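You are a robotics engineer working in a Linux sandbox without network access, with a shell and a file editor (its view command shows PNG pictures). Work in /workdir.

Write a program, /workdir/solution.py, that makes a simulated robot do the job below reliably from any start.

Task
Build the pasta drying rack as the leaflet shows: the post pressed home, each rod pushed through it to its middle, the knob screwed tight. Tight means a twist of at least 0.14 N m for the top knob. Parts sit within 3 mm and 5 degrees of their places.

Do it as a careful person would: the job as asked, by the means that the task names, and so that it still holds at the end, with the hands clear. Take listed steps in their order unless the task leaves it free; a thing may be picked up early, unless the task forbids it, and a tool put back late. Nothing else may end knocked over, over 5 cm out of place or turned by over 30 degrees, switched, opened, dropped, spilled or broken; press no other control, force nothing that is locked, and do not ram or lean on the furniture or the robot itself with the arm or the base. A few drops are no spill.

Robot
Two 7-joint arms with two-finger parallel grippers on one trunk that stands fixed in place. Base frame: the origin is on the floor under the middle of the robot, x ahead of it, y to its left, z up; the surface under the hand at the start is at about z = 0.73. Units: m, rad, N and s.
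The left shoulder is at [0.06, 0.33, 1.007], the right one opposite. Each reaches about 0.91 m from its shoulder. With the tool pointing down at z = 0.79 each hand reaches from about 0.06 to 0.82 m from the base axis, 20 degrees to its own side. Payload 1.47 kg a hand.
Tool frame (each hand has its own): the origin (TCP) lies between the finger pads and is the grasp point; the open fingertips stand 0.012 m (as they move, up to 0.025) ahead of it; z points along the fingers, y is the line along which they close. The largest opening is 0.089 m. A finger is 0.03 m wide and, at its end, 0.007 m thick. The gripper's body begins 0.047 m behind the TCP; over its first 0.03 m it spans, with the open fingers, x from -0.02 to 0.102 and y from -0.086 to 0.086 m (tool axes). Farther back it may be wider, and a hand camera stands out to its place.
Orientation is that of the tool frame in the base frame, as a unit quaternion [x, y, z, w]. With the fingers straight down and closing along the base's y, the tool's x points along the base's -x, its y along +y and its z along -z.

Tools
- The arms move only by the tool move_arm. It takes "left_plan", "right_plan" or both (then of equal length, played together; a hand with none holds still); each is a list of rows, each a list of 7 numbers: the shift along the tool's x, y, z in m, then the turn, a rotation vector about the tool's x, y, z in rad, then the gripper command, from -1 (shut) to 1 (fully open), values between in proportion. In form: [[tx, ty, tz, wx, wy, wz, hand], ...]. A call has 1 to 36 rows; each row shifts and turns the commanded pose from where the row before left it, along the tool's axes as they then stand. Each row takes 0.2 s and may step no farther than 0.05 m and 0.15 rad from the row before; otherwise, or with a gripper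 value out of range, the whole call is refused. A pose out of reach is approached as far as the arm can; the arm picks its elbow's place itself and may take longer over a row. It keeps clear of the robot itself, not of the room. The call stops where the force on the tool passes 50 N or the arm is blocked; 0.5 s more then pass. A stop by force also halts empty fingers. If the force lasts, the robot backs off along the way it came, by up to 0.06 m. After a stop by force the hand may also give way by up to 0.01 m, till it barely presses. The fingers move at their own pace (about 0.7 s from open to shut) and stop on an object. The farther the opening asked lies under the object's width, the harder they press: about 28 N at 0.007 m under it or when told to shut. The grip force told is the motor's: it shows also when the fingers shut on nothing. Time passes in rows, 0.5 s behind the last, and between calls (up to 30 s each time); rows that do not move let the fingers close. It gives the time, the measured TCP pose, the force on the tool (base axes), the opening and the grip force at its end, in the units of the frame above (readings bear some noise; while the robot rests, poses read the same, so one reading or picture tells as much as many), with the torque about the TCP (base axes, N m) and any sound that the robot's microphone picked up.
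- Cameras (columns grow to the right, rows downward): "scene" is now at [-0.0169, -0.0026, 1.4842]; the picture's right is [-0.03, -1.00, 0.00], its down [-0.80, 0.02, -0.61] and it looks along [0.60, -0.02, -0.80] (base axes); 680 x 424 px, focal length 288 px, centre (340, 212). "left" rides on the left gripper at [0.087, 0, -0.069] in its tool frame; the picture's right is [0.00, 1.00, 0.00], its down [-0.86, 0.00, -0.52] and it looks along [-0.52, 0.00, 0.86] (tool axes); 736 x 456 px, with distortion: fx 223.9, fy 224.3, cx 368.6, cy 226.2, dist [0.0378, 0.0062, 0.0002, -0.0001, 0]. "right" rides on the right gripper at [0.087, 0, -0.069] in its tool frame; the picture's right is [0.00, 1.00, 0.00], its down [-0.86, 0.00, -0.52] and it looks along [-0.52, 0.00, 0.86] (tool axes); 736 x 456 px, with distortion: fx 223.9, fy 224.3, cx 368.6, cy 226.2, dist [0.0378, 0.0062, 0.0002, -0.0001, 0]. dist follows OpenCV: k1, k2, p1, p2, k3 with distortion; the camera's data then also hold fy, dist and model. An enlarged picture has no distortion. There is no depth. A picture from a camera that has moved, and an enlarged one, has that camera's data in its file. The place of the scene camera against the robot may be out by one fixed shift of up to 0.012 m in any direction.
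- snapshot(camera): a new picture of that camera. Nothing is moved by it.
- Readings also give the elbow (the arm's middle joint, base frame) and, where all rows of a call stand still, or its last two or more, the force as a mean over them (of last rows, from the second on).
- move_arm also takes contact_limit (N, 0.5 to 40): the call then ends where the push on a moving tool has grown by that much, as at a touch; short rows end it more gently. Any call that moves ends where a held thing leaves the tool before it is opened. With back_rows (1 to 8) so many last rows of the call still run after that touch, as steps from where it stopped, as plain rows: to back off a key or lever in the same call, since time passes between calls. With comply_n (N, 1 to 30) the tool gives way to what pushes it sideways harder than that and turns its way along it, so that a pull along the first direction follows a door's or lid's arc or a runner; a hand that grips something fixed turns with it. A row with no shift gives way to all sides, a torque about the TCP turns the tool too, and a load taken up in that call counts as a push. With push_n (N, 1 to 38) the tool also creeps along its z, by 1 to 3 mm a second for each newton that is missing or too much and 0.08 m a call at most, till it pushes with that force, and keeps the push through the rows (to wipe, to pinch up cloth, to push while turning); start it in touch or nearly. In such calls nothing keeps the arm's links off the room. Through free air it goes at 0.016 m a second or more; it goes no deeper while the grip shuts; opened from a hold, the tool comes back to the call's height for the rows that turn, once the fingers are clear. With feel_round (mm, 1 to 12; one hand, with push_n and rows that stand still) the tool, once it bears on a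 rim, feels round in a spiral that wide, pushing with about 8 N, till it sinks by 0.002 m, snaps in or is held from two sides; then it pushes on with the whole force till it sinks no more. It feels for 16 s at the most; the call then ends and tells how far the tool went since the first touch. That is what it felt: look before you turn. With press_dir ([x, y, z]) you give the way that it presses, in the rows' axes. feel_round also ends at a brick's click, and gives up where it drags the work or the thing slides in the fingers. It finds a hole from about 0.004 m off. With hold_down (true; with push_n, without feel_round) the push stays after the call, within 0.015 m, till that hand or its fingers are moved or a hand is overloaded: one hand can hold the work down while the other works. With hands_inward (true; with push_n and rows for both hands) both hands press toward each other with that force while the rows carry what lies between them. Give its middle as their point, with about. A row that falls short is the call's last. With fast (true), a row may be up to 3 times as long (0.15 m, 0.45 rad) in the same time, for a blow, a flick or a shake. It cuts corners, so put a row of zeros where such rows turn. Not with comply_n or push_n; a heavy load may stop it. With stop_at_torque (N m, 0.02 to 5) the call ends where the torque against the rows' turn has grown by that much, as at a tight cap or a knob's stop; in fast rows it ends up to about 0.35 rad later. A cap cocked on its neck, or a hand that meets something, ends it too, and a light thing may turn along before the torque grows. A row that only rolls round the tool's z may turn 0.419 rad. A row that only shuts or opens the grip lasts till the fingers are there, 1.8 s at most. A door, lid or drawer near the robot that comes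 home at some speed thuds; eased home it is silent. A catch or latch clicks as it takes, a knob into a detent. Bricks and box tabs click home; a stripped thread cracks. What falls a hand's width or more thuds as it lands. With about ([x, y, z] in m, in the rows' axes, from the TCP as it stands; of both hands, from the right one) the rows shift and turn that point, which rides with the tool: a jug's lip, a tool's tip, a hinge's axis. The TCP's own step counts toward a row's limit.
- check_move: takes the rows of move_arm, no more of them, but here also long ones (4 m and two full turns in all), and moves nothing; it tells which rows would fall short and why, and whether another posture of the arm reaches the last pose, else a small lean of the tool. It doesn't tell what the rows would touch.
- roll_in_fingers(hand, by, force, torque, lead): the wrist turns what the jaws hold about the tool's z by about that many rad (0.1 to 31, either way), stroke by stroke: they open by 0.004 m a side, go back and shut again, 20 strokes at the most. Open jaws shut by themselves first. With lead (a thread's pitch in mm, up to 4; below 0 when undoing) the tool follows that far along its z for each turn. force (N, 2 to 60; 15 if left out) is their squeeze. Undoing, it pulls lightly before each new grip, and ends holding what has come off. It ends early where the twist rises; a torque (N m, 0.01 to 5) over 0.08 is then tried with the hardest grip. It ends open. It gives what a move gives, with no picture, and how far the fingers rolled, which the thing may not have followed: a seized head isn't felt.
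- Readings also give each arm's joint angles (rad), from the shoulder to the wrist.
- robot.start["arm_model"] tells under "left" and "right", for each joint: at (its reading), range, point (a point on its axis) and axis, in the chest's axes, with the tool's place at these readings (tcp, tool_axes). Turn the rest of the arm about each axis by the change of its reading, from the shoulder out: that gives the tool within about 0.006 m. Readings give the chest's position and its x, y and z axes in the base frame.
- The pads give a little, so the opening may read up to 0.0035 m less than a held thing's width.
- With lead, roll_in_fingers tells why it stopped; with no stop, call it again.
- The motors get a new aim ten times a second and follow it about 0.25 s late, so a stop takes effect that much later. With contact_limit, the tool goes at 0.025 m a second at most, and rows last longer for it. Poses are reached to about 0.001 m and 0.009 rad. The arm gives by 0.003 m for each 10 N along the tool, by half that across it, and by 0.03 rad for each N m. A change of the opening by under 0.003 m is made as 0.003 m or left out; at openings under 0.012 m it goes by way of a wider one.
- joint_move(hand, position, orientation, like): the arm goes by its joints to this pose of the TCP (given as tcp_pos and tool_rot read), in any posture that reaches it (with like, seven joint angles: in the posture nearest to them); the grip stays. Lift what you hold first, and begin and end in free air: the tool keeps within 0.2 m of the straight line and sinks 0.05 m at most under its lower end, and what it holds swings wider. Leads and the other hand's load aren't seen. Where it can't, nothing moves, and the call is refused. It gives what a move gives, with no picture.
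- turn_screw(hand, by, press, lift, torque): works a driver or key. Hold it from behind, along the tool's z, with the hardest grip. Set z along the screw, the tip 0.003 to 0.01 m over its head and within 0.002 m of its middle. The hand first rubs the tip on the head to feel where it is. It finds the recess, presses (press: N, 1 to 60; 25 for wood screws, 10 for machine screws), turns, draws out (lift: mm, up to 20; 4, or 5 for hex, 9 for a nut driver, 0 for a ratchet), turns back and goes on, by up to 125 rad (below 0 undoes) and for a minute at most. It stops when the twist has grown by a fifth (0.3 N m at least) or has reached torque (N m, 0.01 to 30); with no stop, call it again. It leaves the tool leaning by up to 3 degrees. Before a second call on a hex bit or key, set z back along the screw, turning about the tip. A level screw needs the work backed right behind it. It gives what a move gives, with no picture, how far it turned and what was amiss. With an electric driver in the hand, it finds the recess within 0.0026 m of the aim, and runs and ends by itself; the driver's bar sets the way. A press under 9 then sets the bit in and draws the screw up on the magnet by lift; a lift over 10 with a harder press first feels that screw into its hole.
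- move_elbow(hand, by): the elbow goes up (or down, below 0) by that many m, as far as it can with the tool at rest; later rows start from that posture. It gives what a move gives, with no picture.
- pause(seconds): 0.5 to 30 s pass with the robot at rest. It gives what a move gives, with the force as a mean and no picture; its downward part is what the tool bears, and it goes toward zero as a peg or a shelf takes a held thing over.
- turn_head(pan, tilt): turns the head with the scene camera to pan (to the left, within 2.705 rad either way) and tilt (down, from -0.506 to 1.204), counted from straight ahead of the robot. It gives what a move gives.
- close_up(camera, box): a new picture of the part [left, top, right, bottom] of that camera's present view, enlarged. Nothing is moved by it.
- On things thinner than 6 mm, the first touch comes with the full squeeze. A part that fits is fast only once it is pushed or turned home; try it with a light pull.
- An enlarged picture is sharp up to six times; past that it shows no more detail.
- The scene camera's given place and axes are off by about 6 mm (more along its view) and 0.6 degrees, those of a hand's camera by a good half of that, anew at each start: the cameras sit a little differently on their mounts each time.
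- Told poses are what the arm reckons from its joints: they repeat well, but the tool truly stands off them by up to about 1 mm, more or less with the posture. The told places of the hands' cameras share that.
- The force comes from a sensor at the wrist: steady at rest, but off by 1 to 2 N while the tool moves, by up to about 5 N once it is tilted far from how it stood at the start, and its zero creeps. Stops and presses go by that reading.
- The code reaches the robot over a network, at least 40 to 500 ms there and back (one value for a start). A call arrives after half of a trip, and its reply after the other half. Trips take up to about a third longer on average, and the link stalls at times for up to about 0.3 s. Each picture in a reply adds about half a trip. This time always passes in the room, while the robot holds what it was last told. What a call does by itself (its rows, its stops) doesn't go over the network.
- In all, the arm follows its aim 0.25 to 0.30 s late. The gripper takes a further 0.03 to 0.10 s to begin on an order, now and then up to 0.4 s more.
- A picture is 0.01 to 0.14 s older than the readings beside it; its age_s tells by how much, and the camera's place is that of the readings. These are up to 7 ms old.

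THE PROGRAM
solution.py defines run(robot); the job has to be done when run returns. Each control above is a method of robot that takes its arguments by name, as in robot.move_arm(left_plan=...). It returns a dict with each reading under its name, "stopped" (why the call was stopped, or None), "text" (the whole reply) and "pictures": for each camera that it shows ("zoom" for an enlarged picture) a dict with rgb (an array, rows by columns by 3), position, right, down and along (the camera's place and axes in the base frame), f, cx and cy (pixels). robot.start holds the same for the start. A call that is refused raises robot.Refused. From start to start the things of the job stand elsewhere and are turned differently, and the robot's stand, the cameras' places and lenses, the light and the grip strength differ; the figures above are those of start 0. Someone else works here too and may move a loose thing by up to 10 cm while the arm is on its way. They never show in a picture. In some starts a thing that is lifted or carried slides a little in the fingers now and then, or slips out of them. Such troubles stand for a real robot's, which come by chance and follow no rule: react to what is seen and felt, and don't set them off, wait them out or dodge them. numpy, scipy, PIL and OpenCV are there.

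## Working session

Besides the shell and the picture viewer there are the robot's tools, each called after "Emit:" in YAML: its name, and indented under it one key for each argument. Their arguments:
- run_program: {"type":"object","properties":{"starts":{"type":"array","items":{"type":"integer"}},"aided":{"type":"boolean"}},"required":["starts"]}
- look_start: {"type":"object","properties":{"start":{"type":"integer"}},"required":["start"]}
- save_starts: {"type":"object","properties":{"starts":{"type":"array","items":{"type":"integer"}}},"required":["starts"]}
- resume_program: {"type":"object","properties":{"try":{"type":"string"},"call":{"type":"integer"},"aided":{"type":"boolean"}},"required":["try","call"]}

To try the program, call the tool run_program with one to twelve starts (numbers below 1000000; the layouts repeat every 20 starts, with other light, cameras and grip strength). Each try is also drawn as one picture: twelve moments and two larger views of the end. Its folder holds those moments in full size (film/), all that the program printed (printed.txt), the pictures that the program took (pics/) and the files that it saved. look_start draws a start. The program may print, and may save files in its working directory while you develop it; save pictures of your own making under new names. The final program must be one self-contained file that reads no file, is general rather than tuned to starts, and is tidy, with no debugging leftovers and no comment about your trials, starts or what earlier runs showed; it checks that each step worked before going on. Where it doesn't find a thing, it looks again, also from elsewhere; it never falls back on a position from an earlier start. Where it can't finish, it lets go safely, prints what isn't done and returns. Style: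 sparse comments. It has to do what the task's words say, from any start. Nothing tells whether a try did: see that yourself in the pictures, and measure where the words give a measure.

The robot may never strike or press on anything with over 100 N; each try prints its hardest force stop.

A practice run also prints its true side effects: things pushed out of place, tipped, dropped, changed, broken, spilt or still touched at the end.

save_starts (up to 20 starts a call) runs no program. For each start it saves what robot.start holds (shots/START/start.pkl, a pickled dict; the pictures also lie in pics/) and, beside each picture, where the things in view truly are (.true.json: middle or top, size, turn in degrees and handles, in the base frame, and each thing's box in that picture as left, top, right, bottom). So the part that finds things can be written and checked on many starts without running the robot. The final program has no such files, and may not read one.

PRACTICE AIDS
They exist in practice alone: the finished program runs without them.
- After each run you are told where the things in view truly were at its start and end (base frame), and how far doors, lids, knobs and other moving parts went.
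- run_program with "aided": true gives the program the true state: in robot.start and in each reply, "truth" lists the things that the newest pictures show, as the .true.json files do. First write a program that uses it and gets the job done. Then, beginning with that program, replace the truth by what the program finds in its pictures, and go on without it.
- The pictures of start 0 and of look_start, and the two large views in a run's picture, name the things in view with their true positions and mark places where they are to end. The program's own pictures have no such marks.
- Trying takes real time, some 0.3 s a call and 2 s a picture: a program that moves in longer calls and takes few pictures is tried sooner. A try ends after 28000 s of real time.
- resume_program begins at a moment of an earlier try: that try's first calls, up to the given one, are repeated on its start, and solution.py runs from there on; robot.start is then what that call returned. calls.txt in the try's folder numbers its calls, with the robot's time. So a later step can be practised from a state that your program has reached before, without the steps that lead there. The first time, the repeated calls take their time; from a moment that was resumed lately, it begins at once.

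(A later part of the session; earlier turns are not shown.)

Emit:
run_program:
  starts: [62,72,73,74,75,76,77,78,79,60,61,65]

```text
start 62: the program ran to its end; ended at 1199 s after 665 calls; force stops 0; side effects: none; picture: runs/029_start62/film.png
truly, at the start (base frame, m): lower rack foot middle [0.663, -0.123, 0.745], turned -86.0 degrees; notched cross foot middle [0.614, -0.532, 0.751], turned -7.0 degrees; drying rod middle [0.64, 0.314, 0.754], turned 0.0 degrees; drying rod middle [0.64, 0.284, 0.754], turned 0.0 degrees; drying rod middle [0.64, 0.254, 0.754], turned 0.0 degrees; drying rod middle [0.64, 0.224, 0.754], turned 0.0 degrees; drying rod middle [0.64, 0.194, 0.754], turned 0.0 degrees; drying rod middle [0.64, 0.164, 0.754], turned 0.0 degrees; drying rod middle [0.64, 0.136, 0.754], turned 0.0 degrees; drying rod middle [0.64, 0.104, 0.754], turned 0.0 degrees; drying rod middle [0.64, 0.074, 0.754], turned 0.0 degrees; drilled post middle [0.658, -0.357, 0.762], turned -90.0 degrees; top knob middle [0.489, -0.472, 0.753], turned 137.0 degrees; rod board middle [0.64, 0.195, 0.741], turned -90.0 degrees; post board middle [0.655, -0.395, 0.744], turned -90.0 degrees
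truly, at the end (base frame, m): lower rack foot middle [0.596, -0.101, 0.745], turned -168.0 degrees; notched cross foot middle [0.596, -0.101, 0.745], turned 13.0 degrees; drying rod middle [0.64, 0.314, 0.754], turned 0.0 degrees; drying rod middle [0.64, 0.284, 0.754], turned 0.0 degrees; drying rod middle [0.64, 0.254, 0.754], turned 0.0 degrees; drying rod middle [0.64, 0.226, 0.754], turned 0.0 degrees; drying rod middle [0.64, 0.194, 0.754], turned 0.0 degrees; drying rod middle [0.64, 0.164, 0.754], turned 0.0 degrees; drying rod middle [0.596, -0.101, 1.038], turned 94.0 degrees; drying rod middle [0.595, -0.101, 0.96], turned 14.0 degrees; drying rod middle [0.596, -0.1, 0.882], turned -66.0 degrees; drilled post middle [0.596, -0.101, 0.903], turned -167.0 degrees; top knob middle [0.596, -0.101, 1.076], turned 112.0 degrees; post board middle [0.655, -0.393, 0.744], turned -90.0 degrees
lay the lower foot: test drop lower foot row 13 at [ 0.61 -0.11  0.84]
fit the cross foot: test drop cross foot row 9 at [ 0.62 -0.44  0.84]
stand the post in the feet: test drop post row 5 at [ 0.66 -0.35  0.88]
rod 2: test drop rod row 18 at [0.6  0.12 1.01]
rod 2: test drop rod row 16 at [0.61 0.1  1.01]
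rod 3: test drop rod row 8 at [0.62 0.14 0.97]
screw the knob tight: test drop knob row 4 at [ 0.5  -0.43  0.81]
the rack is built

start 72: the program ran to its end; ended at 1788 s after 1018 calls; force stops 0; side effects: none; picture: runs/029_start72/film.png
truly, at the start (base frame, m): lower rack foot middle [0.64, -0.055, 0.745], turned -92.0 degrees; notched cross foot middle [0.679, -0.447, 0.753], turned 70.0 degrees; drying rod middle [0.59, 0.364, 0.754], turned 0.0 degrees; drying rod middle [0.59, 0.334, 0.754], turned 0.0 degrees; drying rod middle [0.59, 0.304, 0.754], turned 0.0 degrees; drying rod middle [0.59, 0.274, 0.754], turned 0.0 degrees; drying rod middle [0.59, 0.244, 0.754], turned 0.0 degrees; drying rod middle [0.59, 0.214, 0.754], turned 0.0 degrees; drying rod middle [0.59, 0.186, 0.754], turned 0.0 degrees; drying rod middle [0.59, 0.154, 0.754], turned 0.0 degrees; drying rod middle [0.59, 0.124, 0.754], turned 0.0 degrees; drilled post middle [0.597, -0.318, 0.762], turned -89.0 degrees; top knob middle [0.475, -0.377, 0.753], turned -41.0 degrees; post board middle [0.595, -0.356, 0.744], turned -89.0 degrees; rod board middle [0.59, 0.245, 0.741], turned -90.0 degrees
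truly, at the end (base frame, m): lower rack foot middle [0.654, -0.139, 0.745], turned 104.0 degrees; notched cross foot middle [0.654, -0.139, 0.745], turned -75.0 degrees; drying rod middle [0.59, 0.364, 0.754], turned 0.0 degrees; drying rod middle [0.59, 0.334, 0.754], turned 0.0 degrees; drying rod middle [0.59, 0.305, 0.754], turned 0.0 degrees; drying rod middle [0.59, 0.274, 0.754], turned 0.0 degrees; drying rod middle [0.59, 0.244, 0.754], turned 0.0 degrees; drying rod middle [0.59, 0.214, 0.754], turned 0.0 degrees; drying rod middle [0.646, -0.14, 1.038], turned 6.0 degrees; drying rod middle [0.654, -0.138, 0.96], turned 106.0 degrees; drying rod middle [0.654, -0.139, 0.882], turned -154.0 degrees; drilled post middle [0.654, -0.139, 0.903], turned 105.0 degrees; top knob middle [0.654, -0.139, 1.076], turned 49.0 degrees; post board middle [0.592, -0.361, 0.744], turned -90.0 degrees; rod board middle [0.59, 0.245, 0.741], turned -90.0 degrees
fit the cross foot: test drop cross foot row 10 at [ 0.63 -0.41  0.84]
stand the post in the feet: test drop post row 11 at [ 0.6  -0.29  0.98]
rod 2: test drop rod row 17 at [0.57 0.16 1.01]
rod 2: test drop rod row 22 at [0.54 0.17 1.01]
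rod 3: test drop rod row 13 at [0.59 0.19 1.08]
screw the knob tight: test drop knob row 7 at [ 0.5  -0.3   0.81]
screw the knob tight: the knob has slipped
screw the knob tight: the right hand fell short by 0.259 m (stopped in row 11 (right hand): the held thing left the tool; the commanded pose is now the measured one)
screw the knob tight: the knob would not go onto its stud
screw the knob tight: the right hand fell short by 0.251 m (stopped in row 13 (right hand): the held thing left the tool; the commanded pose is now the measured one)
look the rack over: the rod is not where it was left
look the rack over: the right hand found no way
look the rack over: the right hand found no way
look the rack over: the right hand found no way
look the rack over: the right hand found no way
look the rack over: the right hand found no way
look the rack over: the right hand found no way
not done: look the rack over

start 73: the program ran to its end; ended at 971 s after 600 calls; force stops 0; side effects: pasta rod on the floor; picture: runs/029_start73/film.png
truly, at the start (base frame, m): lower rack foot middle [0.693, -0.042, 0.745], turned -89.0 degrees; notched cross foot middle [0.708, -0.476, 0.751], turned -73.0 degrees; drying rod middle [0.64, 0.364, 0.754], turned 0.0 degrees; drying rod middle [0.64, 0.334, 0.754], turned 0.0 degrees; drying rod middle [0.64, 0.304, 0.754], turned 0.0 degrees; drying rod middle [0.64, 0.274, 0.754], turned 0.0 degrees; drying rod middle [0.64, 0.244, 0.754], turned 0.0 degrees; drying rod middle [0.64, 0.214, 0.754], turned 0.0 degrees; drying rod middle [0.64, 0.186, 0.754], turned 0.0 degrees; drying rod middle [0.64, 0.154, 0.754], turned 0.0 degrees; drying rod middle [0.64, 0.124, 0.754], turned 0.0 degrees; drilled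 post middle [0.647, -0.315, 0.762], turned -91.0 degrees; top knob middle [0.492, -0.441, 0.753], turned 142.0 degrees; rod board middle [0.64, 0.245, 0.741], turned -90.0 degrees
truly, at the end (base frame, m): lower rack foot middle [0.594, -0.051, 0.745], turned -168.0 degrees; notched cross foot middle [0.594, -0.051, 0.745], turned -168.0 degrees; drying rod middle [0.64, 0.364, 0.754], turned 0.0 degrees; drying rod middle [0.64, 0.334, 0.754], turned 0.0 degrees; drying rod middle [0.64, 0.304, 0.754], turned 0.0 degrees; drying rod middle [0.64, 0.274, 0.754], turned 0.0 degrees; drying rod middle [0.64, 0.244, 0.754], turned 0.0 degrees; drying rod middle [0.594, -0.053, 1.038], turned 94.0 degrees; drying rod middle [0.593, -0.052, 0.96], turned 12.0 degrees; drying rod middle [0.028, 0.304, 0.006], turned 131.0 degrees; drying rod middle [0.594, -0.052, 0.882], turned -68.0 degrees; drilled post middle [0.594, -0.051, 0.903], turned -168.0 degrees; top knob middle [0.594, -0.051, 1.076], turned 128.0 degrees; post board middle [0.643, -0.354, 0.744], turned -91.0 degrees
fit the cross foot: test drop cross foot row 12 at [ 0.63 -0.31  0.85]
rod 2: test drop rod row 18 at [0.61 0.17 1.01]
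rod 2: test drop rod row 17 at [0.58 0.17 1.01]
rod 3: test drop rod row 22 at [0.59 0.2  1.08]
screw the knob tight: test drop knob row 8 at [ 0.52 -0.32  0.81]
the rack is built

start 74: the program ran to its end; ended at 921 s after 583 calls; force stops 0; side effects: none; picture: runs/029_start74/film.png
truly, at the start (base frame, m): lower rack foot middle [0.566, -0.053, 0.745], turned -173.0 degrees; notched cross foot middle [0.647, -0.483, 0.75], turned 104.0 degrees; drying rod middle [0.54, 0.364, 0.754], turned 0.0 degrees; drying rod middle [0.54, 0.334, 0.754], turned 0.0 degrees; drying rod middle [0.54, 0.304, 0.754], turned 0.0 degrees; drying rod middle [0.54, 0.274, 0.754], turned 0.0 degrees; drying rod middle [0.54, 0.244, 0.754], turned 0.0 degrees; drying rod middle [0.54, 0.214, 0.754], turned 0.0 degrees; drying rod middle [0.54, 0.186, 0.754], turned 0.0 degrees; drying rod middle [0.54, 0.154, 0.754], turned 0.0 degrees; drying rod middle [0.54, 0.124, 0.754], turned 0.0 degrees; drilled post middle [0.558, -0.307, 0.762], turned -90.0 degrees; top knob middle [0.485, -0.48, 0.745], turned 71.0 degrees; rod board middle [0.54, 0.245, 0.741], turned -90.0 degrees; post board middle [0.555, -0.345, 0.744], turned -90.0 degrees
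truly, at the end (base frame, m): lower rack foot middle [0.495, -0.049, 0.745], turned 13.0 degrees; notched cross foot middle [0.495, -0.048, 0.745], turned 12.0 degrees; drying rod middle [0.54, 0.364, 0.754], turned 0.0 degrees; drying rod middle [0.54, 0.334, 0.754], turned 0.0 degrees; drying rod middle [0.54, 0.304, 0.754], turned 0.0 degrees; drying rod middle [0.54, 0.274, 0.754], turned 0.0 degrees; drying rod middle [0.54, 0.244, 0.754], turned 0.0 degrees; drying rod middle [0.563, 0.263, 0.766], turned -23.0 degrees; drying rod middle [0.495, -0.049, 1.038], turned 94.0 degrees; drying rod middle [0.495, -0.049, 0.96], turned 13.0 degrees; drying rod middle [0.495, -0.048, 0.882], turned -67.0 degrees; drilled post middle [0.495, -0.049, 0.903], turned -167.0 degrees; top knob middle [0.495, -0.049, 1.076], turned 33.0 degrees; post board middle [0.554, -0.345, 0.744], turned -90.0 degrees; rod board middle [0.54, 0.245, 0.741], turned -90.0 degrees
fit the cross foot: test drop cross foot row 13 at [ 0.55 -0.29  0.84]
stand the post in the feet: test drop post row 9 at [ 0.56 -0.31  0.98]
rod 2: test drop rod row 8 at [0.54 0.15 0.98]
rod 2: test drop rod row 14 at [0.5  0.22 1.01]
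rod 3: test drop rod row 9 at [0.54 0.21 0.99]
screw the knob tight: test drop knob row 11 at [ 0.49 -0.3   0.81]
the rack is built

start 75: the program ran to its end; ended at 1014 s after 615 calls; force stops 0; side effects: none; picture: runs/029_start75/film.png
truly, at the start (base frame, m): lower rack foot middle [0.569, -0.064, 0.745], turned -91.0 degrees; notched cross foot middle [0.563, -0.482, 0.751], turned -133.0 degrees; drying rod middle [0.54, 0.364, 0.754], turned 0.0 degrees; drying rod middle [0.54, 0.334, 0.754], turned 0.0 degrees; drying rod middle [0.54, 0.304, 0.754], turned 0.0 degrees; drying rod middle [0.54, 0.274, 0.754], turned 0.0 degrees; drying rod middle [0.54, 0.244, 0.754], turned 0.0 degrees; drying rod middle [0.54, 0.214, 0.754], turned 0.0 degrees; drying rod middle [0.54, 0.186, 0.754], turned 0.0 degrees; drying rod middle [0.54, 0.154, 0.754], turned 0.0 degrees; drying rod middle [0.54, 0.124, 0.754], turned 0.0 degrees; drilled post middle [0.558, -0.307, 0.762], turned -90.0 degrees; top knob middle [0.484, -0.251, 0.753], turned -62.0 degrees; post board middle [0.555, -0.345, 0.744], turned -90.0 degrees; rod board middle [0.54, 0.245, 0.741], turned -90.0 degrees
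truly, at the end (base frame, m): lower rack foot middle [0.495, -0.056, 0.745], turned -168.0 degrees; notched cross foot middle [0.495, -0.056, 0.745], turned -167.0 degrees; drying rod middle [0.54, 0.364, 0.754], turned 0.0 degrees; drying rod middle [0.54, 0.334, 0.754], turned 0.0 degrees; drying rod middle [0.54, 0.304, 0.754], turned 0.0 degrees; drying rod middle [0.54, 0.274, 0.754], turned 0.0 degrees; drying rod middle [0.54, 0.244, 0.754], turned 0.0 degrees; drying rod middle [0.54, 0.214, 0.754], turned 0.0 degrees; drying rod middle [0.495, -0.057, 1.038], turned 94.0 degrees; drying rod middle [0.495, -0.055, 0.96], turned 13.0 degrees; drying rod middle [0.494, -0.054, 0.882], turned -66.0 degrees; drilled post middle [0.495, -0.056, 0.903], turned -168.0 degrees; top knob middle [0.495, -0.056, 1.076], turned -117.0 degrees; post board middle [0.554, -0.345, 0.744], turned -90.0 degrees; rod board middle [0.54, 0.245, 0.741], turned -90.0 degrees
fit the cross foot: test drop cross foot row 10 at [ 0.52 -0.36  0.85]
fit the cross foot: the right hand fell short by 0.206 m (stopped in row 9 (right hand): the held thing left the tool; the commanded pose is now the measured one)
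rod 2: test drop rod row 13 at [0.53 0.16 1.01]
rod 2: test drop rod row 21 at [0.48 0.17 1.01]
rod 3: test drop rod row 15 at [0.54 0.18 1.09]
screw the knob tight: test drop knob row 4 at [ 0.49 -0.33  0.81]
the rack is built

start 76: the program ran to its end; ended at 1031 s after 738 calls; force stops 0; side effects: pasta knob on the floor; picture: runs/029_start76/film.png
truly, at the start (base frame, m): lower rack foot middle [0.667, -0.165, 0.745], turned -95.0 degrees; notched cross foot middle [0.584, -0.5, 0.753], turned 107.0 degrees; drying rod middle [0.64, 0.264, 0.754], turned 0.0 degrees; drying rod middle [0.64, 0.234, 0.754], turned 0.0 degrees; drying rod middle [0.64, 0.204, 0.754], turned 0.0 degrees; drying rod middle [0.64, 0.174, 0.754], turned 0.0 degrees; drying rod middle [0.64, 0.144, 0.754], turned 0.0 degrees; drying rod middle [0.64, 0.114, 0.754], turned 0.0 degrees; drying rod middle [0.64, 0.086, 0.754], turned 0.0 degrees; drying rod middle [0.64, 0.054, 0.754], turned 0.0 degrees; drying rod middle [0.64, 0.024, 0.754], turned 0.0 degrees; drilled post middle [0.658, -0.407, 0.762], turned -90.0 degrees; top knob middle [0.488, -0.353, 0.753], turned -12.0 degrees; rod board middle [0.64, 0.145, 0.741], turned -90.0 degrees
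truly, at the end (base frame, m): lower rack foot middle [0.596, -0.169, 0.745], turned 23.0 degrees; notched cross foot middle [0.596, -0.169, 0.745], turned 24.0 degrees; drying rod middle [0.64, 0.264, 0.754], turned 0.0 degrees; drying rod middle [0.64, 0.234, 0.754], turned 0.0 degrees; drying rod middle [0.64, 0.204, 0.754], turned 0.0 degrees; drying rod middle [0.64, 0.174, 0.754], turned 0.0 degrees; drying rod middle [0.64, 0.145, 0.754], turned 1.0 degrees; drying rod middle [0.641, 0.115, 0.754], turned 0.0 degrees; drying rod middle [0.597, -0.17, 1.038], turned 103.0 degrees; drying rod middle [0.596, -0.17, 0.96], turned 22.0 degrees; drying rod middle [0.596, -0.169, 0.882], turned -58.0 degrees; drilled post middle [0.596, -0.169, 0.903], turned -157.0 degrees; top knob middle [0.592, -0.571, 0.015], turned -116.0 degrees; post board middle [0.654, -0.445, 0.744], turned -90.0 degrees
lay the lower foot: test drop lower foot row 7 at [ 0.65 -0.2   0.84]
fit the cross foot: test drop cross foot row 7 at [ 0.55 -0.45  0.85]
stand the post in the feet: test drop post row 7 at [ 0.66 -0.41  0.93]
rod 2: test drop rod row 4 at [0.63 0.06 0.88]
rod 2: test drop rod row 16 at [0.59 0.04 1.01]
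rod 3: test drop rod row 13 at [0.58 0.11 1.08]
screw the knob tight: test drop knob row 4 at [ 0.47 -0.38  0.81]
screw the knob tight: no knob could be picked up
screw the knob tight: no knob could be picked up
screw the knob tight: no knob could be picked up
screw the knob tight: no knob could be picked up
screw the knob tight: no knob could be picked up
screw the knob tight: no knob could be picked up
not done: screw the knob tight, look the rack over

start 77: the program ran to its end; ended at 1010 s after 672 calls; force stops 0; side effects: none; picture: runs/029_start77/film.png
truly, at the start (base frame, m): lower rack foot middle [0.56, -0.045, 0.745], turned -101.0 degrees; notched cross foot middle [0.595, -0.4, 0.753], turned -90.0 degrees; drying rod middle [0.54, 0.364, 0.754], turned 0.0 degrees; drying rod middle [0.54, 0.334, 0.754], turned 0.0 degrees; drying rod middle [0.54, 0.304, 0.754], turned 0.0 degrees; drying rod middle [0.54, 0.274, 0.754], turned 0.0 degrees; drying rod middle [0.54, 0.244, 0.754], turned 0.0 degrees; drying rod middle [0.54, 0.214, 0.754], turned 0.0 degrees; drying rod middle [0.54, 0.186, 0.754], turned 0.0 degrees; drying rod middle [0.54, 0.154, 0.754], turned 0.0 degrees; drying rod middle [0.54, 0.124, 0.754], turned 0.0 degrees; drilled post middle [0.558, -0.307, 0.762], turned -90.0 degrees; top knob middle [0.488, -0.483, 0.745], turned 154.0 degrees; rod board middle [0.54, 0.245, 0.741], turned -90.0 degrees; post board middle [0.555, -0.345, 0.744], turned -90.0 degrees
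truly, at the end (base frame, m): lower rack foot middle [0.514, -0.033, 0.745], turned 26.0 degrees; notched cross foot middle [0.514, -0.033, 0.745], turned -154.0 degrees; drying rod middle [0.54, 0.364, 0.754], turned 0.0 degrees; drying rod middle [0.54, 0.334, 0.754], turned 0.0 degrees; drying rod middle [0.54, 0.304, 0.754], turned 0.0 degrees; drying rod middle [0.54, 0.275, 0.754], turned 0.0 degrees; drying rod middle [0.54, 0.244, 0.754], turned 0.0 degrees; drying rod middle [0.54, 0.215, 0.754], turned -1.0 degrees; drying rod middle [0.514, -0.033, 1.038], turned 105.0 degrees; drying rod middle [0.514, -0.033, 0.96], turned 24.0 degrees; drying rod middle [0.513, -0.033, 0.882], turned -56.0 degrees; drilled post middle [0.514, -0.033, 0.903], turned 26.0 degrees; top knob middle [0.475, -0.531, 0.745], turned 139.0 degrees; post board middle [0.558, -0.348, 0.744], turned -91.0 degrees; rod board middle [0.54, 0.245, 0.741], turned -90.0 degrees
fit the cross foot: test drop cross foot row 6 at [ 0.54 -0.36  0.84]
stand the post in the feet: test drop post row 10 at [ 0.56 -0.29  0.98]
press the post home: the right hand could not draw back
rod 2: test drop rod row 6 at [0.54 0.15 0.93]
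rod 2: test drop rod row 10 at [0.55 0.16 1.  ]
rod 3: test drop rod row 13 at [0.54 0.19 1.08]
screw the knob tight: test drop knob row 4 at [ 0.49 -0.57  0.81]
screw the knob tight: the right hand fell short by 0.011 m (stopped in row 16 (right hand): the held thing left the tool; the commanded pose is now the measured one)
screw the knob tight: the right hand could not draw back
screw the knob tight: the right hand could not draw back
screw the knob tight: the right hand could not draw back
screw the knob tight: the right hand could not draw back
screw the knob tight: the right hand could not draw back
not done: screw the knob tight, look the rack over

start 78: the program ran to its end; ended at 1244 s after 618 calls; force stops 0; side effects: none; picture: runs/029_start78/film.png
truly, at the start (base frame, m): lower rack foot middle [0.573, -0.083, 0.745], turned -89.0 degrees; notched cross foot middle [0.484, -0.529, 0.745], turned 86.0 degrees; drying rod middle [0.54, 0.314, 0.754], turned 0.0 degrees; drying rod middle [0.54, 0.284, 0.754], turned 0.0 degrees; drying rod middle [0.54, 0.254, 0.754], turned 0.0 degrees; drying rod middle [0.54, 0.224, 0.754], turned 0.0 degrees; drying rod middle [0.54, 0.194, 0.754], turned 0.0 degrees; drying rod middle [0.54, 0.164, 0.754], turned 0.0 degrees; drying rod middle [0.54, 0.136, 0.754], turned 0.0 degrees; drying rod middle [0.54, 0.104, 0.754], turned 0.0 degrees; drying rod middle [0.54, 0.074, 0.754], turned 0.0 degrees; drilled post middle [0.558, -0.357, 0.762], turned -90.0 degrees; top knob middle [0.432, -0.417, 0.753], turned 143.0 degrees; rod board middle [0.54, 0.195, 0.741], turned -90.0 degrees; post board middle [0.555, -0.395, 0.744], turned -90.0 degrees
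truly, at the end (base frame, m): lower rack foot middle [0.505, -0.122, 0.745], turned -167.0 degrees; notched cross foot middle [0.505, -0.122, 0.745], turned 13.0 degrees; drying rod middle [0.54, 0.314, 0.754], turned 0.0 degrees; drying rod middle [0.54, 0.284, 0.754], turned 0.0 degrees; drying rod middle [0.54, 0.254, 0.754], turned 0.0 degrees; drying rod middle [0.54, 0.224, 0.754], turned 0.0 degrees; drying rod middle [0.54, 0.194, 0.754], turned 0.0 degrees; drying rod middle [0.538, 0.165, 0.754], turned 1.0 degrees; drying rod middle [0.506, -0.123, 1.038], turned 95.0 degrees; drying rod middle [0.505, -0.122, 0.96], turned 14.0 degrees; drying rod middle [0.506, -0.123, 0.882], turned -66.0 degrees; drilled post middle [0.505, -0.122, 0.903], turned -167.0 degrees; top knob middle [0.505, -0.122, 1.076], turned 98.0 degrees; post board middle [0.555, -0.4, 0.744], turned -90.0 degrees; rod board middle [0.54, 0.195, 0.741], turned -90.0 degrees
fit the cross foot: test drop cross foot row 8 at [ 0.45 -0.47  0.84]
rod 2: test drop rod row 11 at [0.54 0.1  1.01]
rod 2: test drop rod row 8 at [0.53 0.09 0.98]
rod 3: test drop rod row 4 at [0.54 0.13 0.88]
screw the knob tight: test drop knob row 6 at [ 0.44 -0.37  0.81]
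the rack is built

start 79: the program ran to its end; ended at 1137 s after 660 calls; force stops 0; side effects: none; picture: runs/029_start79/film.png
truly, at the start (base frame, m): lower rack foot middle [0.616, -0.032, 0.745], turned 97.0 degrees; notched cross foot middle [0.643, -0.417, 0.751], turned -130.0 degrees; drying rod middle [0.59, 0.414, 0.754], turned 0.0 degrees; drying rod middle [0.59, 0.384, 0.754], turned 0.0 degrees; drying rod middle [0.59, 0.354, 0.754], turned 0.0 degrees; drying rod middle [0.59, 0.324, 0.754], turned 0.0 degrees; drying rod middle [0.59, 0.294, 0.754], turned 0.0 degrees; drying rod middle [0.59, 0.264, 0.754], turned 0.0 degrees; drying rod middle [0.59, 0.236, 0.754], turned 0.0 degrees; drying rod middle [0.59, 0.204, 0.754], turned 0.0 degrees; drying rod middle [0.59, 0.174, 0.754], turned 0.0 degrees; drilled post middle [0.608, -0.257, 0.762], turned -90.0 degrees; top knob middle [0.426, -0.394, 0.75], turned -135.0 degrees; post board middle [0.605, -0.295, 0.744], turned -90.0 degrees; rod board middle [0.59, 0.295, 0.741], turned -90.0 degrees
truly, at the end (base frame, m): lower rack foot middle [0.555, -0.015, 0.745], turned 16.0 degrees; notched cross foot middle [0.555, -0.015, 0.745], turned 15.0 degrees; drying rod middle [0.59, 0.426, 0.754], turned 1.0 degrees; drying rod middle [0.59, 0.396, 0.754], turned 1.0 degrees; drying rod middle [0.59, 0.366, 0.754], turned 1.0 degrees; drying rod middle [0.59, 0.336, 0.754], turned 1.0 degrees; drying rod middle [0.592, 0.307, 0.754], turned 1.0 degrees; drying rod middle [0.555, -0.015, 1.038], turned 97.0 degrees; drying rod middle [0.617, 0.247, 0.754], turned 1.0 degrees; drying rod middle [0.554, -0.015, 0.96], turned 16.0 degrees; drying rod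 middle [0.555, -0.014, 0.882], turned -64.0 degrees; drilled post middle [0.555, -0.015, 0.903], turned -163.0 degrees; top knob middle [0.555, -0.015, 1.076], turned -166.0 degrees; rod board middle [0.591, 0.308, 0.741], turned -89.0 degrees; post board middle [0.605, -0.296, 0.744], turned -90.0 degrees
lay the lower foot: test drop lower foot row 9 at [0.58 0.   0.84]
fit the cross foot: test drop cross foot row 4 at [ 0.61 -0.39  0.84]
stand the post in the feet: test drop post row 7 at [ 0.61 -0.26  0.93]
rod 2: test drop rod row 16 at [0.57 0.21 1.01]
rod 2: test drop rod row 7 at [0.59 0.17 0.94]
rod 3: test drop rod row 11 at [0.59 0.23 1.06]
screw the knob tight: test drop knob row 6 at [ 0.45 -0.32  0.81]
the rack is built

start 60: the program ran to its end; ended at 1109 s after 594 calls; force stops 0; side effects: none; picture: runs/029_start60/film.png
truly, at the start (base frame, m): lower rack foot middle [0.62, -0.104, 0.745], turned -96.0 degrees; notched cross foot middle [0.637, -0.468, 0.751], turned 111.0 degrees; drying rod middle [0.59, 0.364, 0.754], turned 0.0 degrees; drying rod middle [0.59, 0.334, 0.754], turned 0.0 degrees; drying rod middle [0.59, 0.304, 0.754], turned 0.0 degrees; drying rod middle [0.59, 0.274, 0.754], turned 0.0 degrees; drying rod middle [0.59, 0.244, 0.754], turned 0.0 degrees; drying rod middle [0.59, 0.214, 0.754], turned 0.0 degrees; drying rod middle [0.59, 0.186, 0.754], turned 0.0 degrees; drying rod middle [0.59, 0.154, 0.754], turned 0.0 degrees; drying rod middle [0.59, 0.124, 0.754], turned 0.0 degrees; drilled post middle [0.608, -0.307, 0.762], turned -90.0 degrees; top knob middle [0.426, -0.388, 0.75], turned 50.0 degrees; rod board middle [0.59, 0.245, 0.741], turned -90.0 degrees; post board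 middle [0.605, -0.345, 0.744], turned -90.0 degrees
truly, at the end (base frame, m): lower rack foot middle [0.548, -0.07, 0.745], turned 14.0 degrees; notched cross foot middle [0.548, -0.07, 0.745], turned 14.0 degrees; drying rod middle [0.59, 0.364, 0.754], turned 0.0 degrees; drying rod middle [0.59, 0.334, 0.754], turned 0.0 degrees; drying rod middle [0.59, 0.306, 0.754], turned 0.0 degrees; drying rod middle [0.59, 0.274, 0.754], turned 0.0 degrees; drying rod middle [0.59, 0.244, 0.754], turned 0.0 degrees; drying rod middle [0.59, 0.214, 0.754], turned 0.0 degrees; drying rod middle [0.548, -0.07, 1.038], turned 95.0 degrees; drying rod middle [0.547, -0.07, 0.96], turned 14.0 degrees; drying rod middle [0.548, -0.071, 0.882], turned -66.0 degrees; drilled post middle [0.548, -0.07, 0.903], turned -166.0 degrees; top knob middle [0.548, -0.07, 1.076], turned -2.0 degrees; post board middle [0.605, -0.345, 0.744], turned -90.0 degrees; rod board middle [0.59, 0.245, 0.741], turned -90.0 degrees
lay the lower foot: test drop lower foot row 5 at [ 0.62 -0.15  0.84]
fit the cross foot: test drop cross foot row 13 at [ 0.57 -0.28  0.84]
rod 2: test drop rod row 17 at [0.56 0.16 1.01]
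rod 2: test drop rod row 16 at [0.56 0.13 1.01]
rod 3: test drop rod row 6 at [0.59 0.18 0.93]
screw the knob tight: test drop knob row 7 at [ 0.45 -0.3   0.81]
the rack is built

start 61: the program ran to its end; ended at 412 s after 326 calls; force stops 0; side effects: none; picture: runs/029_start61/film.png
truly, at the start (base frame, m): lower rack foot middle [0.477, 0.029, 0.745], turned -97.0 degrees; notched cross foot middle [0.507, -0.374, 0.751], turned -54.0 degrees; drying rod middle [0.44, 0.464, 0.754], turned 0.0 degrees; drying rod middle [0.44, 0.434, 0.754], turned 0.0 degrees; drying rod middle [0.44, 0.404, 0.754], turned 0.0 degrees; drying rod middle [0.44, 0.374, 0.754], turned 0.0 degrees; drying rod middle [0.44, 0.344, 0.754], turned 0.0 degrees; drying rod middle [0.44, 0.314, 0.754], turned 0.0 degrees; drying rod middle [0.44, 0.286, 0.754], turned 0.0 degrees; drying rod middle [0.44, 0.254, 0.754], turned 0.0 degrees; drying rod middle [0.44, 0.224, 0.754], turned 0.0 degrees; drilled post middle [0.458, -0.207, 0.762], turned -90.0 degrees; top knob middle [0.289, -0.147, 0.753], turned -89.0 degrees; rod board middle [0.44, 0.345, 0.741], turned -90.0 degrees; pasta rack leaflet middle [0.77, 0.035, 0.863], turned -90.0 degrees; post board middle [0.455, -0.245, 0.744], turned -90.0 degrees
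truly, at the end (base frame, m): lower rack foot middle [0.404, 0.021, 0.745], turned 175.0 degrees; notched cross foot middle [0.405, 0.021, 0.745], turned -5.0 degrees; drying rod middle [0.44, 0.464, 0.754], turned 0.0 degrees; drying rod middle [0.44, 0.434, 0.754], turned 0.0 degrees; drying rod middle [0.44, 0.404, 0.754], turned 0.0 degrees; drying rod middle [0.44, 0.374, 0.754], turned 0.0 degrees; drying rod middle [0.44, 0.344, 0.754], turned 0.0 degrees; drying rod middle [0.44, 0.314, 0.754], turned 0.0 degrees; drying rod middle [0.44, 0.286, 0.754], turned 0.0 degrees; drying rod middle [0.44, 0.254, 0.754], turned 0.0 degrees; drying rod middle [0.44, 0.224, 0.754], turned 0.0 degrees; drilled post middle [0.404, 0.021, 0.903], turned -5.0 degrees; top knob middle [0.289, -0.147, 0.753], turned -89.0 degrees; post board middle [0.455, -0.245, 0.744], turned -90.0 degrees; rod board middle [0.44, 0.345, 0.741], turned -90.0 degrees
lay the lower foot: test drop lower foot row 5 at [ 0.47 -0.01  0.84]
lay the lower foot: the right hand fell short by 0.071 m (stopped in row 10 (right hand): the held thing left the tool; the commanded pose is now the measured one)
lay the lower foot: the right hand fell short by 0.040 m (stopped in row 5 (right hand): the held thing left the tool; the commanded pose is now the measured one)
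fit the cross foot: test drop cross foot row 7 at [ 0.46 -0.33  0.84]
stand the post in the feet: test drop post row 8 at [ 0.46 -0.21  0.96]
press the post home: the right hand could not draw back
press the post home: the right hand could not draw back
press the post home: the right hand could not draw back
press the post home: the right hand could not draw back
press the post home: the right hand could not draw back
press the post home: the right hand could not draw back
press the post home: the right hand could not draw back
not done: press the post home, rod 1, rod 2, rod 3, check the rods, check the post, screw the knob tight, look the rack over

start 65: the program ran to its end; ended at 1079 s after 687 calls; force stops 0; side effects: none; picture: runs/029_start65/film.png
truly, at the start (base frame, m): lower rack foot middle [0.624, -0.129, 0.745], turned -85.0 degrees; notched cross foot middle [0.654, -0.535, 0.75], turned 76.0 degrees; drying rod middle [0.59, 0.314, 0.754], turned 0.0 degrees; drying rod middle [0.59, 0.284, 0.754], turned 0.0 degrees; drying rod middle [0.59, 0.254, 0.754], turned 0.0 degrees; drying rod middle [0.59, 0.224, 0.754], turned 0.0 degrees; drying rod middle [0.59, 0.194, 0.754], turned 0.0 degrees; drying rod middle [0.59, 0.164, 0.754], turned 0.0 degrees; drying rod middle [0.59, 0.136, 0.754], turned 0.0 degrees; drying rod middle [0.59, 0.104, 0.754], turned 0.0 degrees; drying rod middle [0.59, 0.074, 0.754], turned 0.0 degrees; drilled post middle [0.592, -0.363, 0.762], turned -89.0 degrees; top knob middle [0.529, -0.421, 0.753], turned -45.0 degrees; rod board middle [0.59, 0.195, 0.741], turned -90.0 degrees; post board middle [0.59, -0.401, 0.744], turned -89.0 degrees
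truly, at the end (base frame, m): lower rack foot middle [0.551, -0.097, 0.745], turned -166.0 degrees; notched cross foot middle [0.55, -0.096, 0.745], turned 13.0 degrees; drying rod middle [0.59, 0.314, 0.754], turned 0.0 degrees; drying rod middle [0.59, 0.285, 0.754], turned 0.0 degrees; drying rod middle [0.59, 0.254, 0.754], turned 0.0 degrees; drying rod middle [0.59, 0.231, 0.756], turned -5.0 degrees; drying rod middle [0.57, 0.22, 0.755], turned -5.0 degrees; drying rod middle [0.551, -0.096, 0.96], turned 15.0 degrees; drying rod middle [0.588, 0.145, 0.756], turned 8.0 degrees; drying rod middle [0.551, -0.098, 1.038], turned 95.0 degrees; drying rod middle [0.55, -0.096, 0.882], turned -65.0 degrees; drilled post middle [0.551, -0.097, 0.903], turned -166.0 degrees; top knob middle [0.551, -0.097, 1.076], turned 57.0 degrees; post board middle [0.59, -0.401, 0.744], turned -89.0 degrees
fit the cross foot: test drop cross foot row 10 at [ 0.59 -0.4   0.85]
rod 2: test drop rod row 9 at [0.59 0.1  1.01]
rod 2: test drop rod row 20 at [0.55 0.14 1.01]
rod 3: test drop rod row 16 at [0.58 0.18 1.09]
screw the knob tight: test drop knob row 7 at [ 0.53 -0.35  0.81]
the rack is built
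```

```bash
cd /workdir; n=$(grep -n "== step 3" runs/029_start61/log.txt | cut -d: -f1); sed -n "$((n-32)),$((n+30))p" runs/029_start61/log.txt | grep -v '^#[0-9]* pic' | sed 's/array(//g; s/, /,/g; s/  */ /g' | cut -c1-330
```

```text
#254 t=342.6 R n=1 p=[0.4634,-0.2044,0.7664] F=[-0.24,-0.29,0.16] T=[0.03,-0.12,0.01] op=0.0353/27.8 q=[1.0,0.3,-0.7,2.4,0.3,0.5,0.1] ey=-0.24 
 take True [ 464.29 -204.28 766.54 178.93 -0.1 0.87]
 d025 take [[0.98],[0.95]]
 held [-149.1 -0.3 5.12 -42.69 82.55 -42.52]
#255 check ok 6
#256 t=349.0 R n=28 p=[0.3982,0.0176,0.9783] F=[-0.4,0.0,-2.1] T=[-0.07,-0.04,-0.08] op=0.0353/27.8 q=[1.4,0.6,-0.7,2.7,-0.1,-1.6,0.4] ey=-0.15 
 in hand [ 0.75 1.46 0.54 0.22 -0.08 -2.15]
 d026 inhand [[0.92]]
#258 t=351.7 R n=6 contact_limit=8 p=[0.398,0.0185,0.9471] F=[-0.74,0.21,-1.82] T=[-0.09,-0.03,-0.1] op=0.0353/27.7 q=[0.3,0.6,0.4,2.7,-0.3,-1.7,-0.3] ey=-0.24 
#259 t=352.9 R n=3 contact_limit=8 p=[0.3992,0.0185,0.9467] F=[-0.63,-0.01,-1.99] T=[-0.08,-0.03,-0.1] op=0.0353/27.5 q=[0.3,0.6,0.4,2.7,-0.3,-1.7,-0.3] ey=-0.24 
 trim [-0.26 0.13 -0.19 -0.02 0.14 -0.07]
#260 check ok 2
#261 t=356.1 L n=12 p=[0.2909,0.168,0.8333] F=[1.18,0.18,-0.97] T=[-0.14,0.09,-0.06] op=0.0096/0.1 q=[1.0,-0.7,-0.9,3.1,-0.4,0.4,0.7] ey=0.50 
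 sight: held moved [ 2.12 0.93 -0.24 -0.13 -1.01 0.15] rack [402.85 19.82 729.31 -0.01 0.02 -4.93]
 d027 sight [[0.9,0.88,0.87],[0.64,0.88,0.94]]
#264 t=358.2 R n=3 contact_limit=8 p=[0.4003,0.018,0.9389] F=[-0.87,0.08,-2.01] T=[-0.09,-0.02,-0.1] op=0.0353/27.4 q=[0.2,0.7,0.5,2.7,-0.3,-1.6,-0.4] ey=-0.26 
 trim [-0.19 0.17 -0.04 -0.11 0.01 -0.35]
 sight: held moved [ 0.37 0.43 0.33 0.03 -0.04 0.09] rack [402.87 19.47 729.19 -0. 0.03 -5. ]
 d028 sight [[0.91,0.94,0.87],[0.76,0.92,0.94]]
#267 t=360.2 R n=3 contact_limit=8 p=[0.4003,0.0179,0.9371] F=[-0.82,0.0,-2.13] T=[-0.06,-0.05,-0.1] op=0.0353/27.8 q=[0.2,0.7,0.5,2.7,-0.3,-1.7,-0.4] ey=-0.26 
 trim [-0.34 -0.07 -0.28 0.05 -0.04 -0.34]
#268 t=364.0 R n=16 contact_limit=5 p=[0.4012,0.0178,0.9105] F=[-0.6,0.2,-0.2] T=[-0.05,-0.05,-0.12] op=0.0353/28.8 q=[0.0,0.9,0.7,2.6,-0.4,-1.6,-0.6] ey=-0.29 ['stopped in row 16 (right hand): touch']
#269 t=366.7 R n=10 push_n=25 press_dir=[-1. -0.02 -0.01] p=[0.4018,0.0183,0.909] F=[-1.56,-2.1,19.61] T=[0.06,0.02,-0.08] op=0.0353/27.6 q=[0.0,1.0,0.7,2.6,-0.4,-1.7,-0.6] ey=-0.29 ['heard: snap']
 mate end [ 1.33 0.89 0.98 0.3 1.22 -0.14]
#270 t=368.8 R n=1 p=[0.4021,0.0184,0.909] F=[-0.58,-0.05,0.13] T=[-0.07,-0.04,-0.14] op=0.0888/0.0 q=[0.0,1.0,0.7,2.6,-0.4,-1.7,-0.6] ey=-0.29 
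#271 t=370.0 R n=2 p=[0.3638,-0.0299,0.896] F=[-0.5,0.3,-0.1] T=[-0.06,-0.05,-0.11] op=0.0888/0.1 q=[-0.3,1.2,0.8,2.8,-0.6,-1.6,-1.0] ey=-0.38 
#272 t=371.4 R n=4 p=[0.3194,-0.0858,0.8956] F=[-0.5,0.2,-0.1] T=[-0.06,-0.04,-0.1] op=0.0888/0.0 q=[-0.5,1.3,0.7,3.0,-0.9,-1.6,-1.2] ey=-0.44 ["right hand out of reach,approached as far as the arm can: row 3 (row 3: the arm would meet the robot's body; short by 0.034 m and 0.0 rad)"]
== step 3 press the post home after call 272 cpu 63 wall 507
 route left len 0.48 top 1.05 room 0.119
 route left len 0.70 top 1.15 room 0.120
#273 check ok 3
#274 t=374.9 L n=13 p=[0.3896,0.4507,1.0504] F=[0.1,0.0,-0.2] T=[0.03,0.01,0.0] op=0.0096/0.0 q=[1.0,-0.9,-0.9,2.2,-0.6,1.6,0.3] ey=0.52 
 route right len 0.44 top 1.05 room 0.164
 route right len 0.66 top 1.15 room 0.164
#275 check right hand would fall short: row 1,2,3,4 (row 1: the arm would meet the robot's body; short by 0.114 m and 0.0 rad; another posture of the arm reaches the last pose) 4
#276 check right hand would fall short: row 1,2,3,4,5,6 (row 1: the arm would meet the robot's body; short by 0.111 m and 0.0 rad; another posture of the arm reaches the last pose) 6
#277 t=376.0 R n=19 p=[0.3198,-0.0853,0.9091] F=[-0.7,-0.1,-0.3] T=[-0.04,-0.06,-0.09] op=0.0888/0.0 q=[-0.6,1.3,0.7,3.1,-0.8,-1.6,-1.2] ey=-0.46 ["right hand out of reach,approached as far as the arm can: row 1 (row 1: the arm would meet the robot's body; short by 0.019 m and 0.0 rad)"]
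 TROUBLE in park the right hand could not draw back
#278 t=377.1 pause L n=0 seconds=0.5 p=[0.3897,0.4498,1.0502] F=[-0.22,0.06,-0.3] T=[0.01,-0.05,0.0] op=0.0096/0.1 q=[1.0,-0.9,-0.9,2.2,-0.6,1.6,0.3] ey=0.53 
#278 t=377.1 pause R n=0 seconds=0.5 p=[0.3198,-0.0853,0.9089] F=[-0.66,0.07,-0.23] T=[-0.06,-0.05,-0.11] op=0.0888/0.0 q=[-0.6,1.3,0.7,3.1,-0.8,-1.6,-1.2] ey=-0.45 
#279 t=378.2 pause L n=0 seconds=0.5 p=[0.3897,0.4498,1.0502] F=[-0.27,0.04,-0.32] T=[0.02,-0.04,0.0] op=0.0096/0.2 q=[1.0,-0.9,-0.9,2.2,-0.6,1.6,0.3] ey=0.53 
#279 t=378.2 pause R n=0 seconds=0.5 p=[0.3198,-0.0853,0.9089] F=[-0.69,0.1,-0.24] T=[-0.04,-0.06,-0.11] op=0.0888/0.1 q=[-0.6,1.3,0.7,3.1,-0.8,-1.6,-1.2] ey=-0.46 
#280 t=379.1 R n=1 p=[0.3198,-0.0853,0.9089] F=[-0.68,0.09,-0.25] T=[-0.06,-0.04,-0.12] op=0.0888/0.0 q=[-0.6,1.3,0.7,3.1,-0.8,-1.6,-1.2] ey=-0.46 
#281 t=379.9 R n=2 p=[0.3187,-0.0866,0.9087] F=[-0.6,0.2,-0.3] T=[-0.03,-0.07,-0.11] op=0.0888/0.1 q=[-0.6,1.3,0.7,3.1,-0.8,-1.6,-1.2] ey=-0.46 ["right hand out of reach,approached as far as the arm can: row 1 (row 1: the arm would meet the robot's body; short by 0.029 m and 0.0 rad)"]
 route right len 0.44 top 1.05 room 0.156
 route right len 0.66 top 1.15 room 0.156
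#282 check right hand would fall short: row 1,2,3,4 (row 1: the arm would meet the robot's body; short by 0.121 m and 0.0 rad; another posture of the arm reaches the last pose) 4
#283 check right hand would fall short: row 1,2,3,4,5,6 (row 1: the arm would meet the robot's body; short by 0.121 m and 0.0 rad; another posture of the arm reaches the last pose) 6
#284 t=381.1 R n=19 p=[0.3188,-0.0865,0.9087] F=[-0.7,0.0,-0.3] T=[-0.03,-0.07,-0.1] op=0.0888/0.1 q=[-0.6,1.3,0.7,3.1,-0.8,-1.6,-1.2] ey=-0.46 ["right hand out of reach,approached as far as the arm can: row 1 (row 1: the arm would meet the robot's body; short by 0.03 m and 0.0 rad)"]
 TROUBLE in park the right hand could not draw back
#285 t=382.2 pause L n=0 seconds=0.5 p=[0.3897,0.4497,1.0502] F=[-0.26,0.01,-0.3] T=[0.01,-0.1,0.01] op=0.0096/0.1 q=[1.0,-0.9,-0.9,2.2,-0.6,1.6,0.3] ey=0.53 
#285 t=382.2 pause R n=0 seconds=0.5 p=[0.3188,-0.0865,0.9087] F=[-0.68,0.09,-0.33] T=[-0.02,-0.08,-0.09] op=0.0888/0.0 q=[-0.6,1.3,0.7,3.1,-0.8,-1.6,-1.2] ey=-0.46 
#286 t=383.3 pause L n=0 seconds=0.5 p=[0.3897,0.4497,1.0502] F=[-0.26,0.02,-0.27] T=[-0.01,-0.03,0.0] op=0.0096/0.0 q=[1.0,-0.9,-0.9,2.2,-0.6,1.6,0.3] ey=0.53 
#286 t=383.3 pause R n=0 seconds=0.5 p=[0.3188,-0.0865,0.9087] F=[-0.66,0.08,-0.33] T=[-0.02,-0.07,-0.13] op=0.0888/0.0 q=[-0.6,1.3,0.7,3.1,-0.8,-1.6,-1.2] ey=-0.46 
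#287 t=384.2 R n=1 p=[0.3188,-0.0865,0.9087] F=[-0.66,0.1,-0.35] T=[-0.04,-0.05,-0.08] op=0.0888/0.1 q=[-0.6,1.3,0.7,3.1,-0.8,-1.6,-1.2] ey=-0.46 
#288 t=385.0 R n=2 p=[0.3188,-0.0865,0.9087] F=[-0.5,0.1,-0.2] T=[-0.04,-0.06,-0.09] op=0.0888/0.2 q=[-0.6,1.3,0.7,3.1,-0.8,-1.6,-1.2] ey=-0.46 ["right hand out of reach,approached as far as the arm can: row 1 (row 1: the arm would meet the robot's body; short by 0.03 m and 0.0 rad)"]
 route right len 0.44 top 1.05 room 0.158
 route right len 0.66 top 1.15 room 0.158
```

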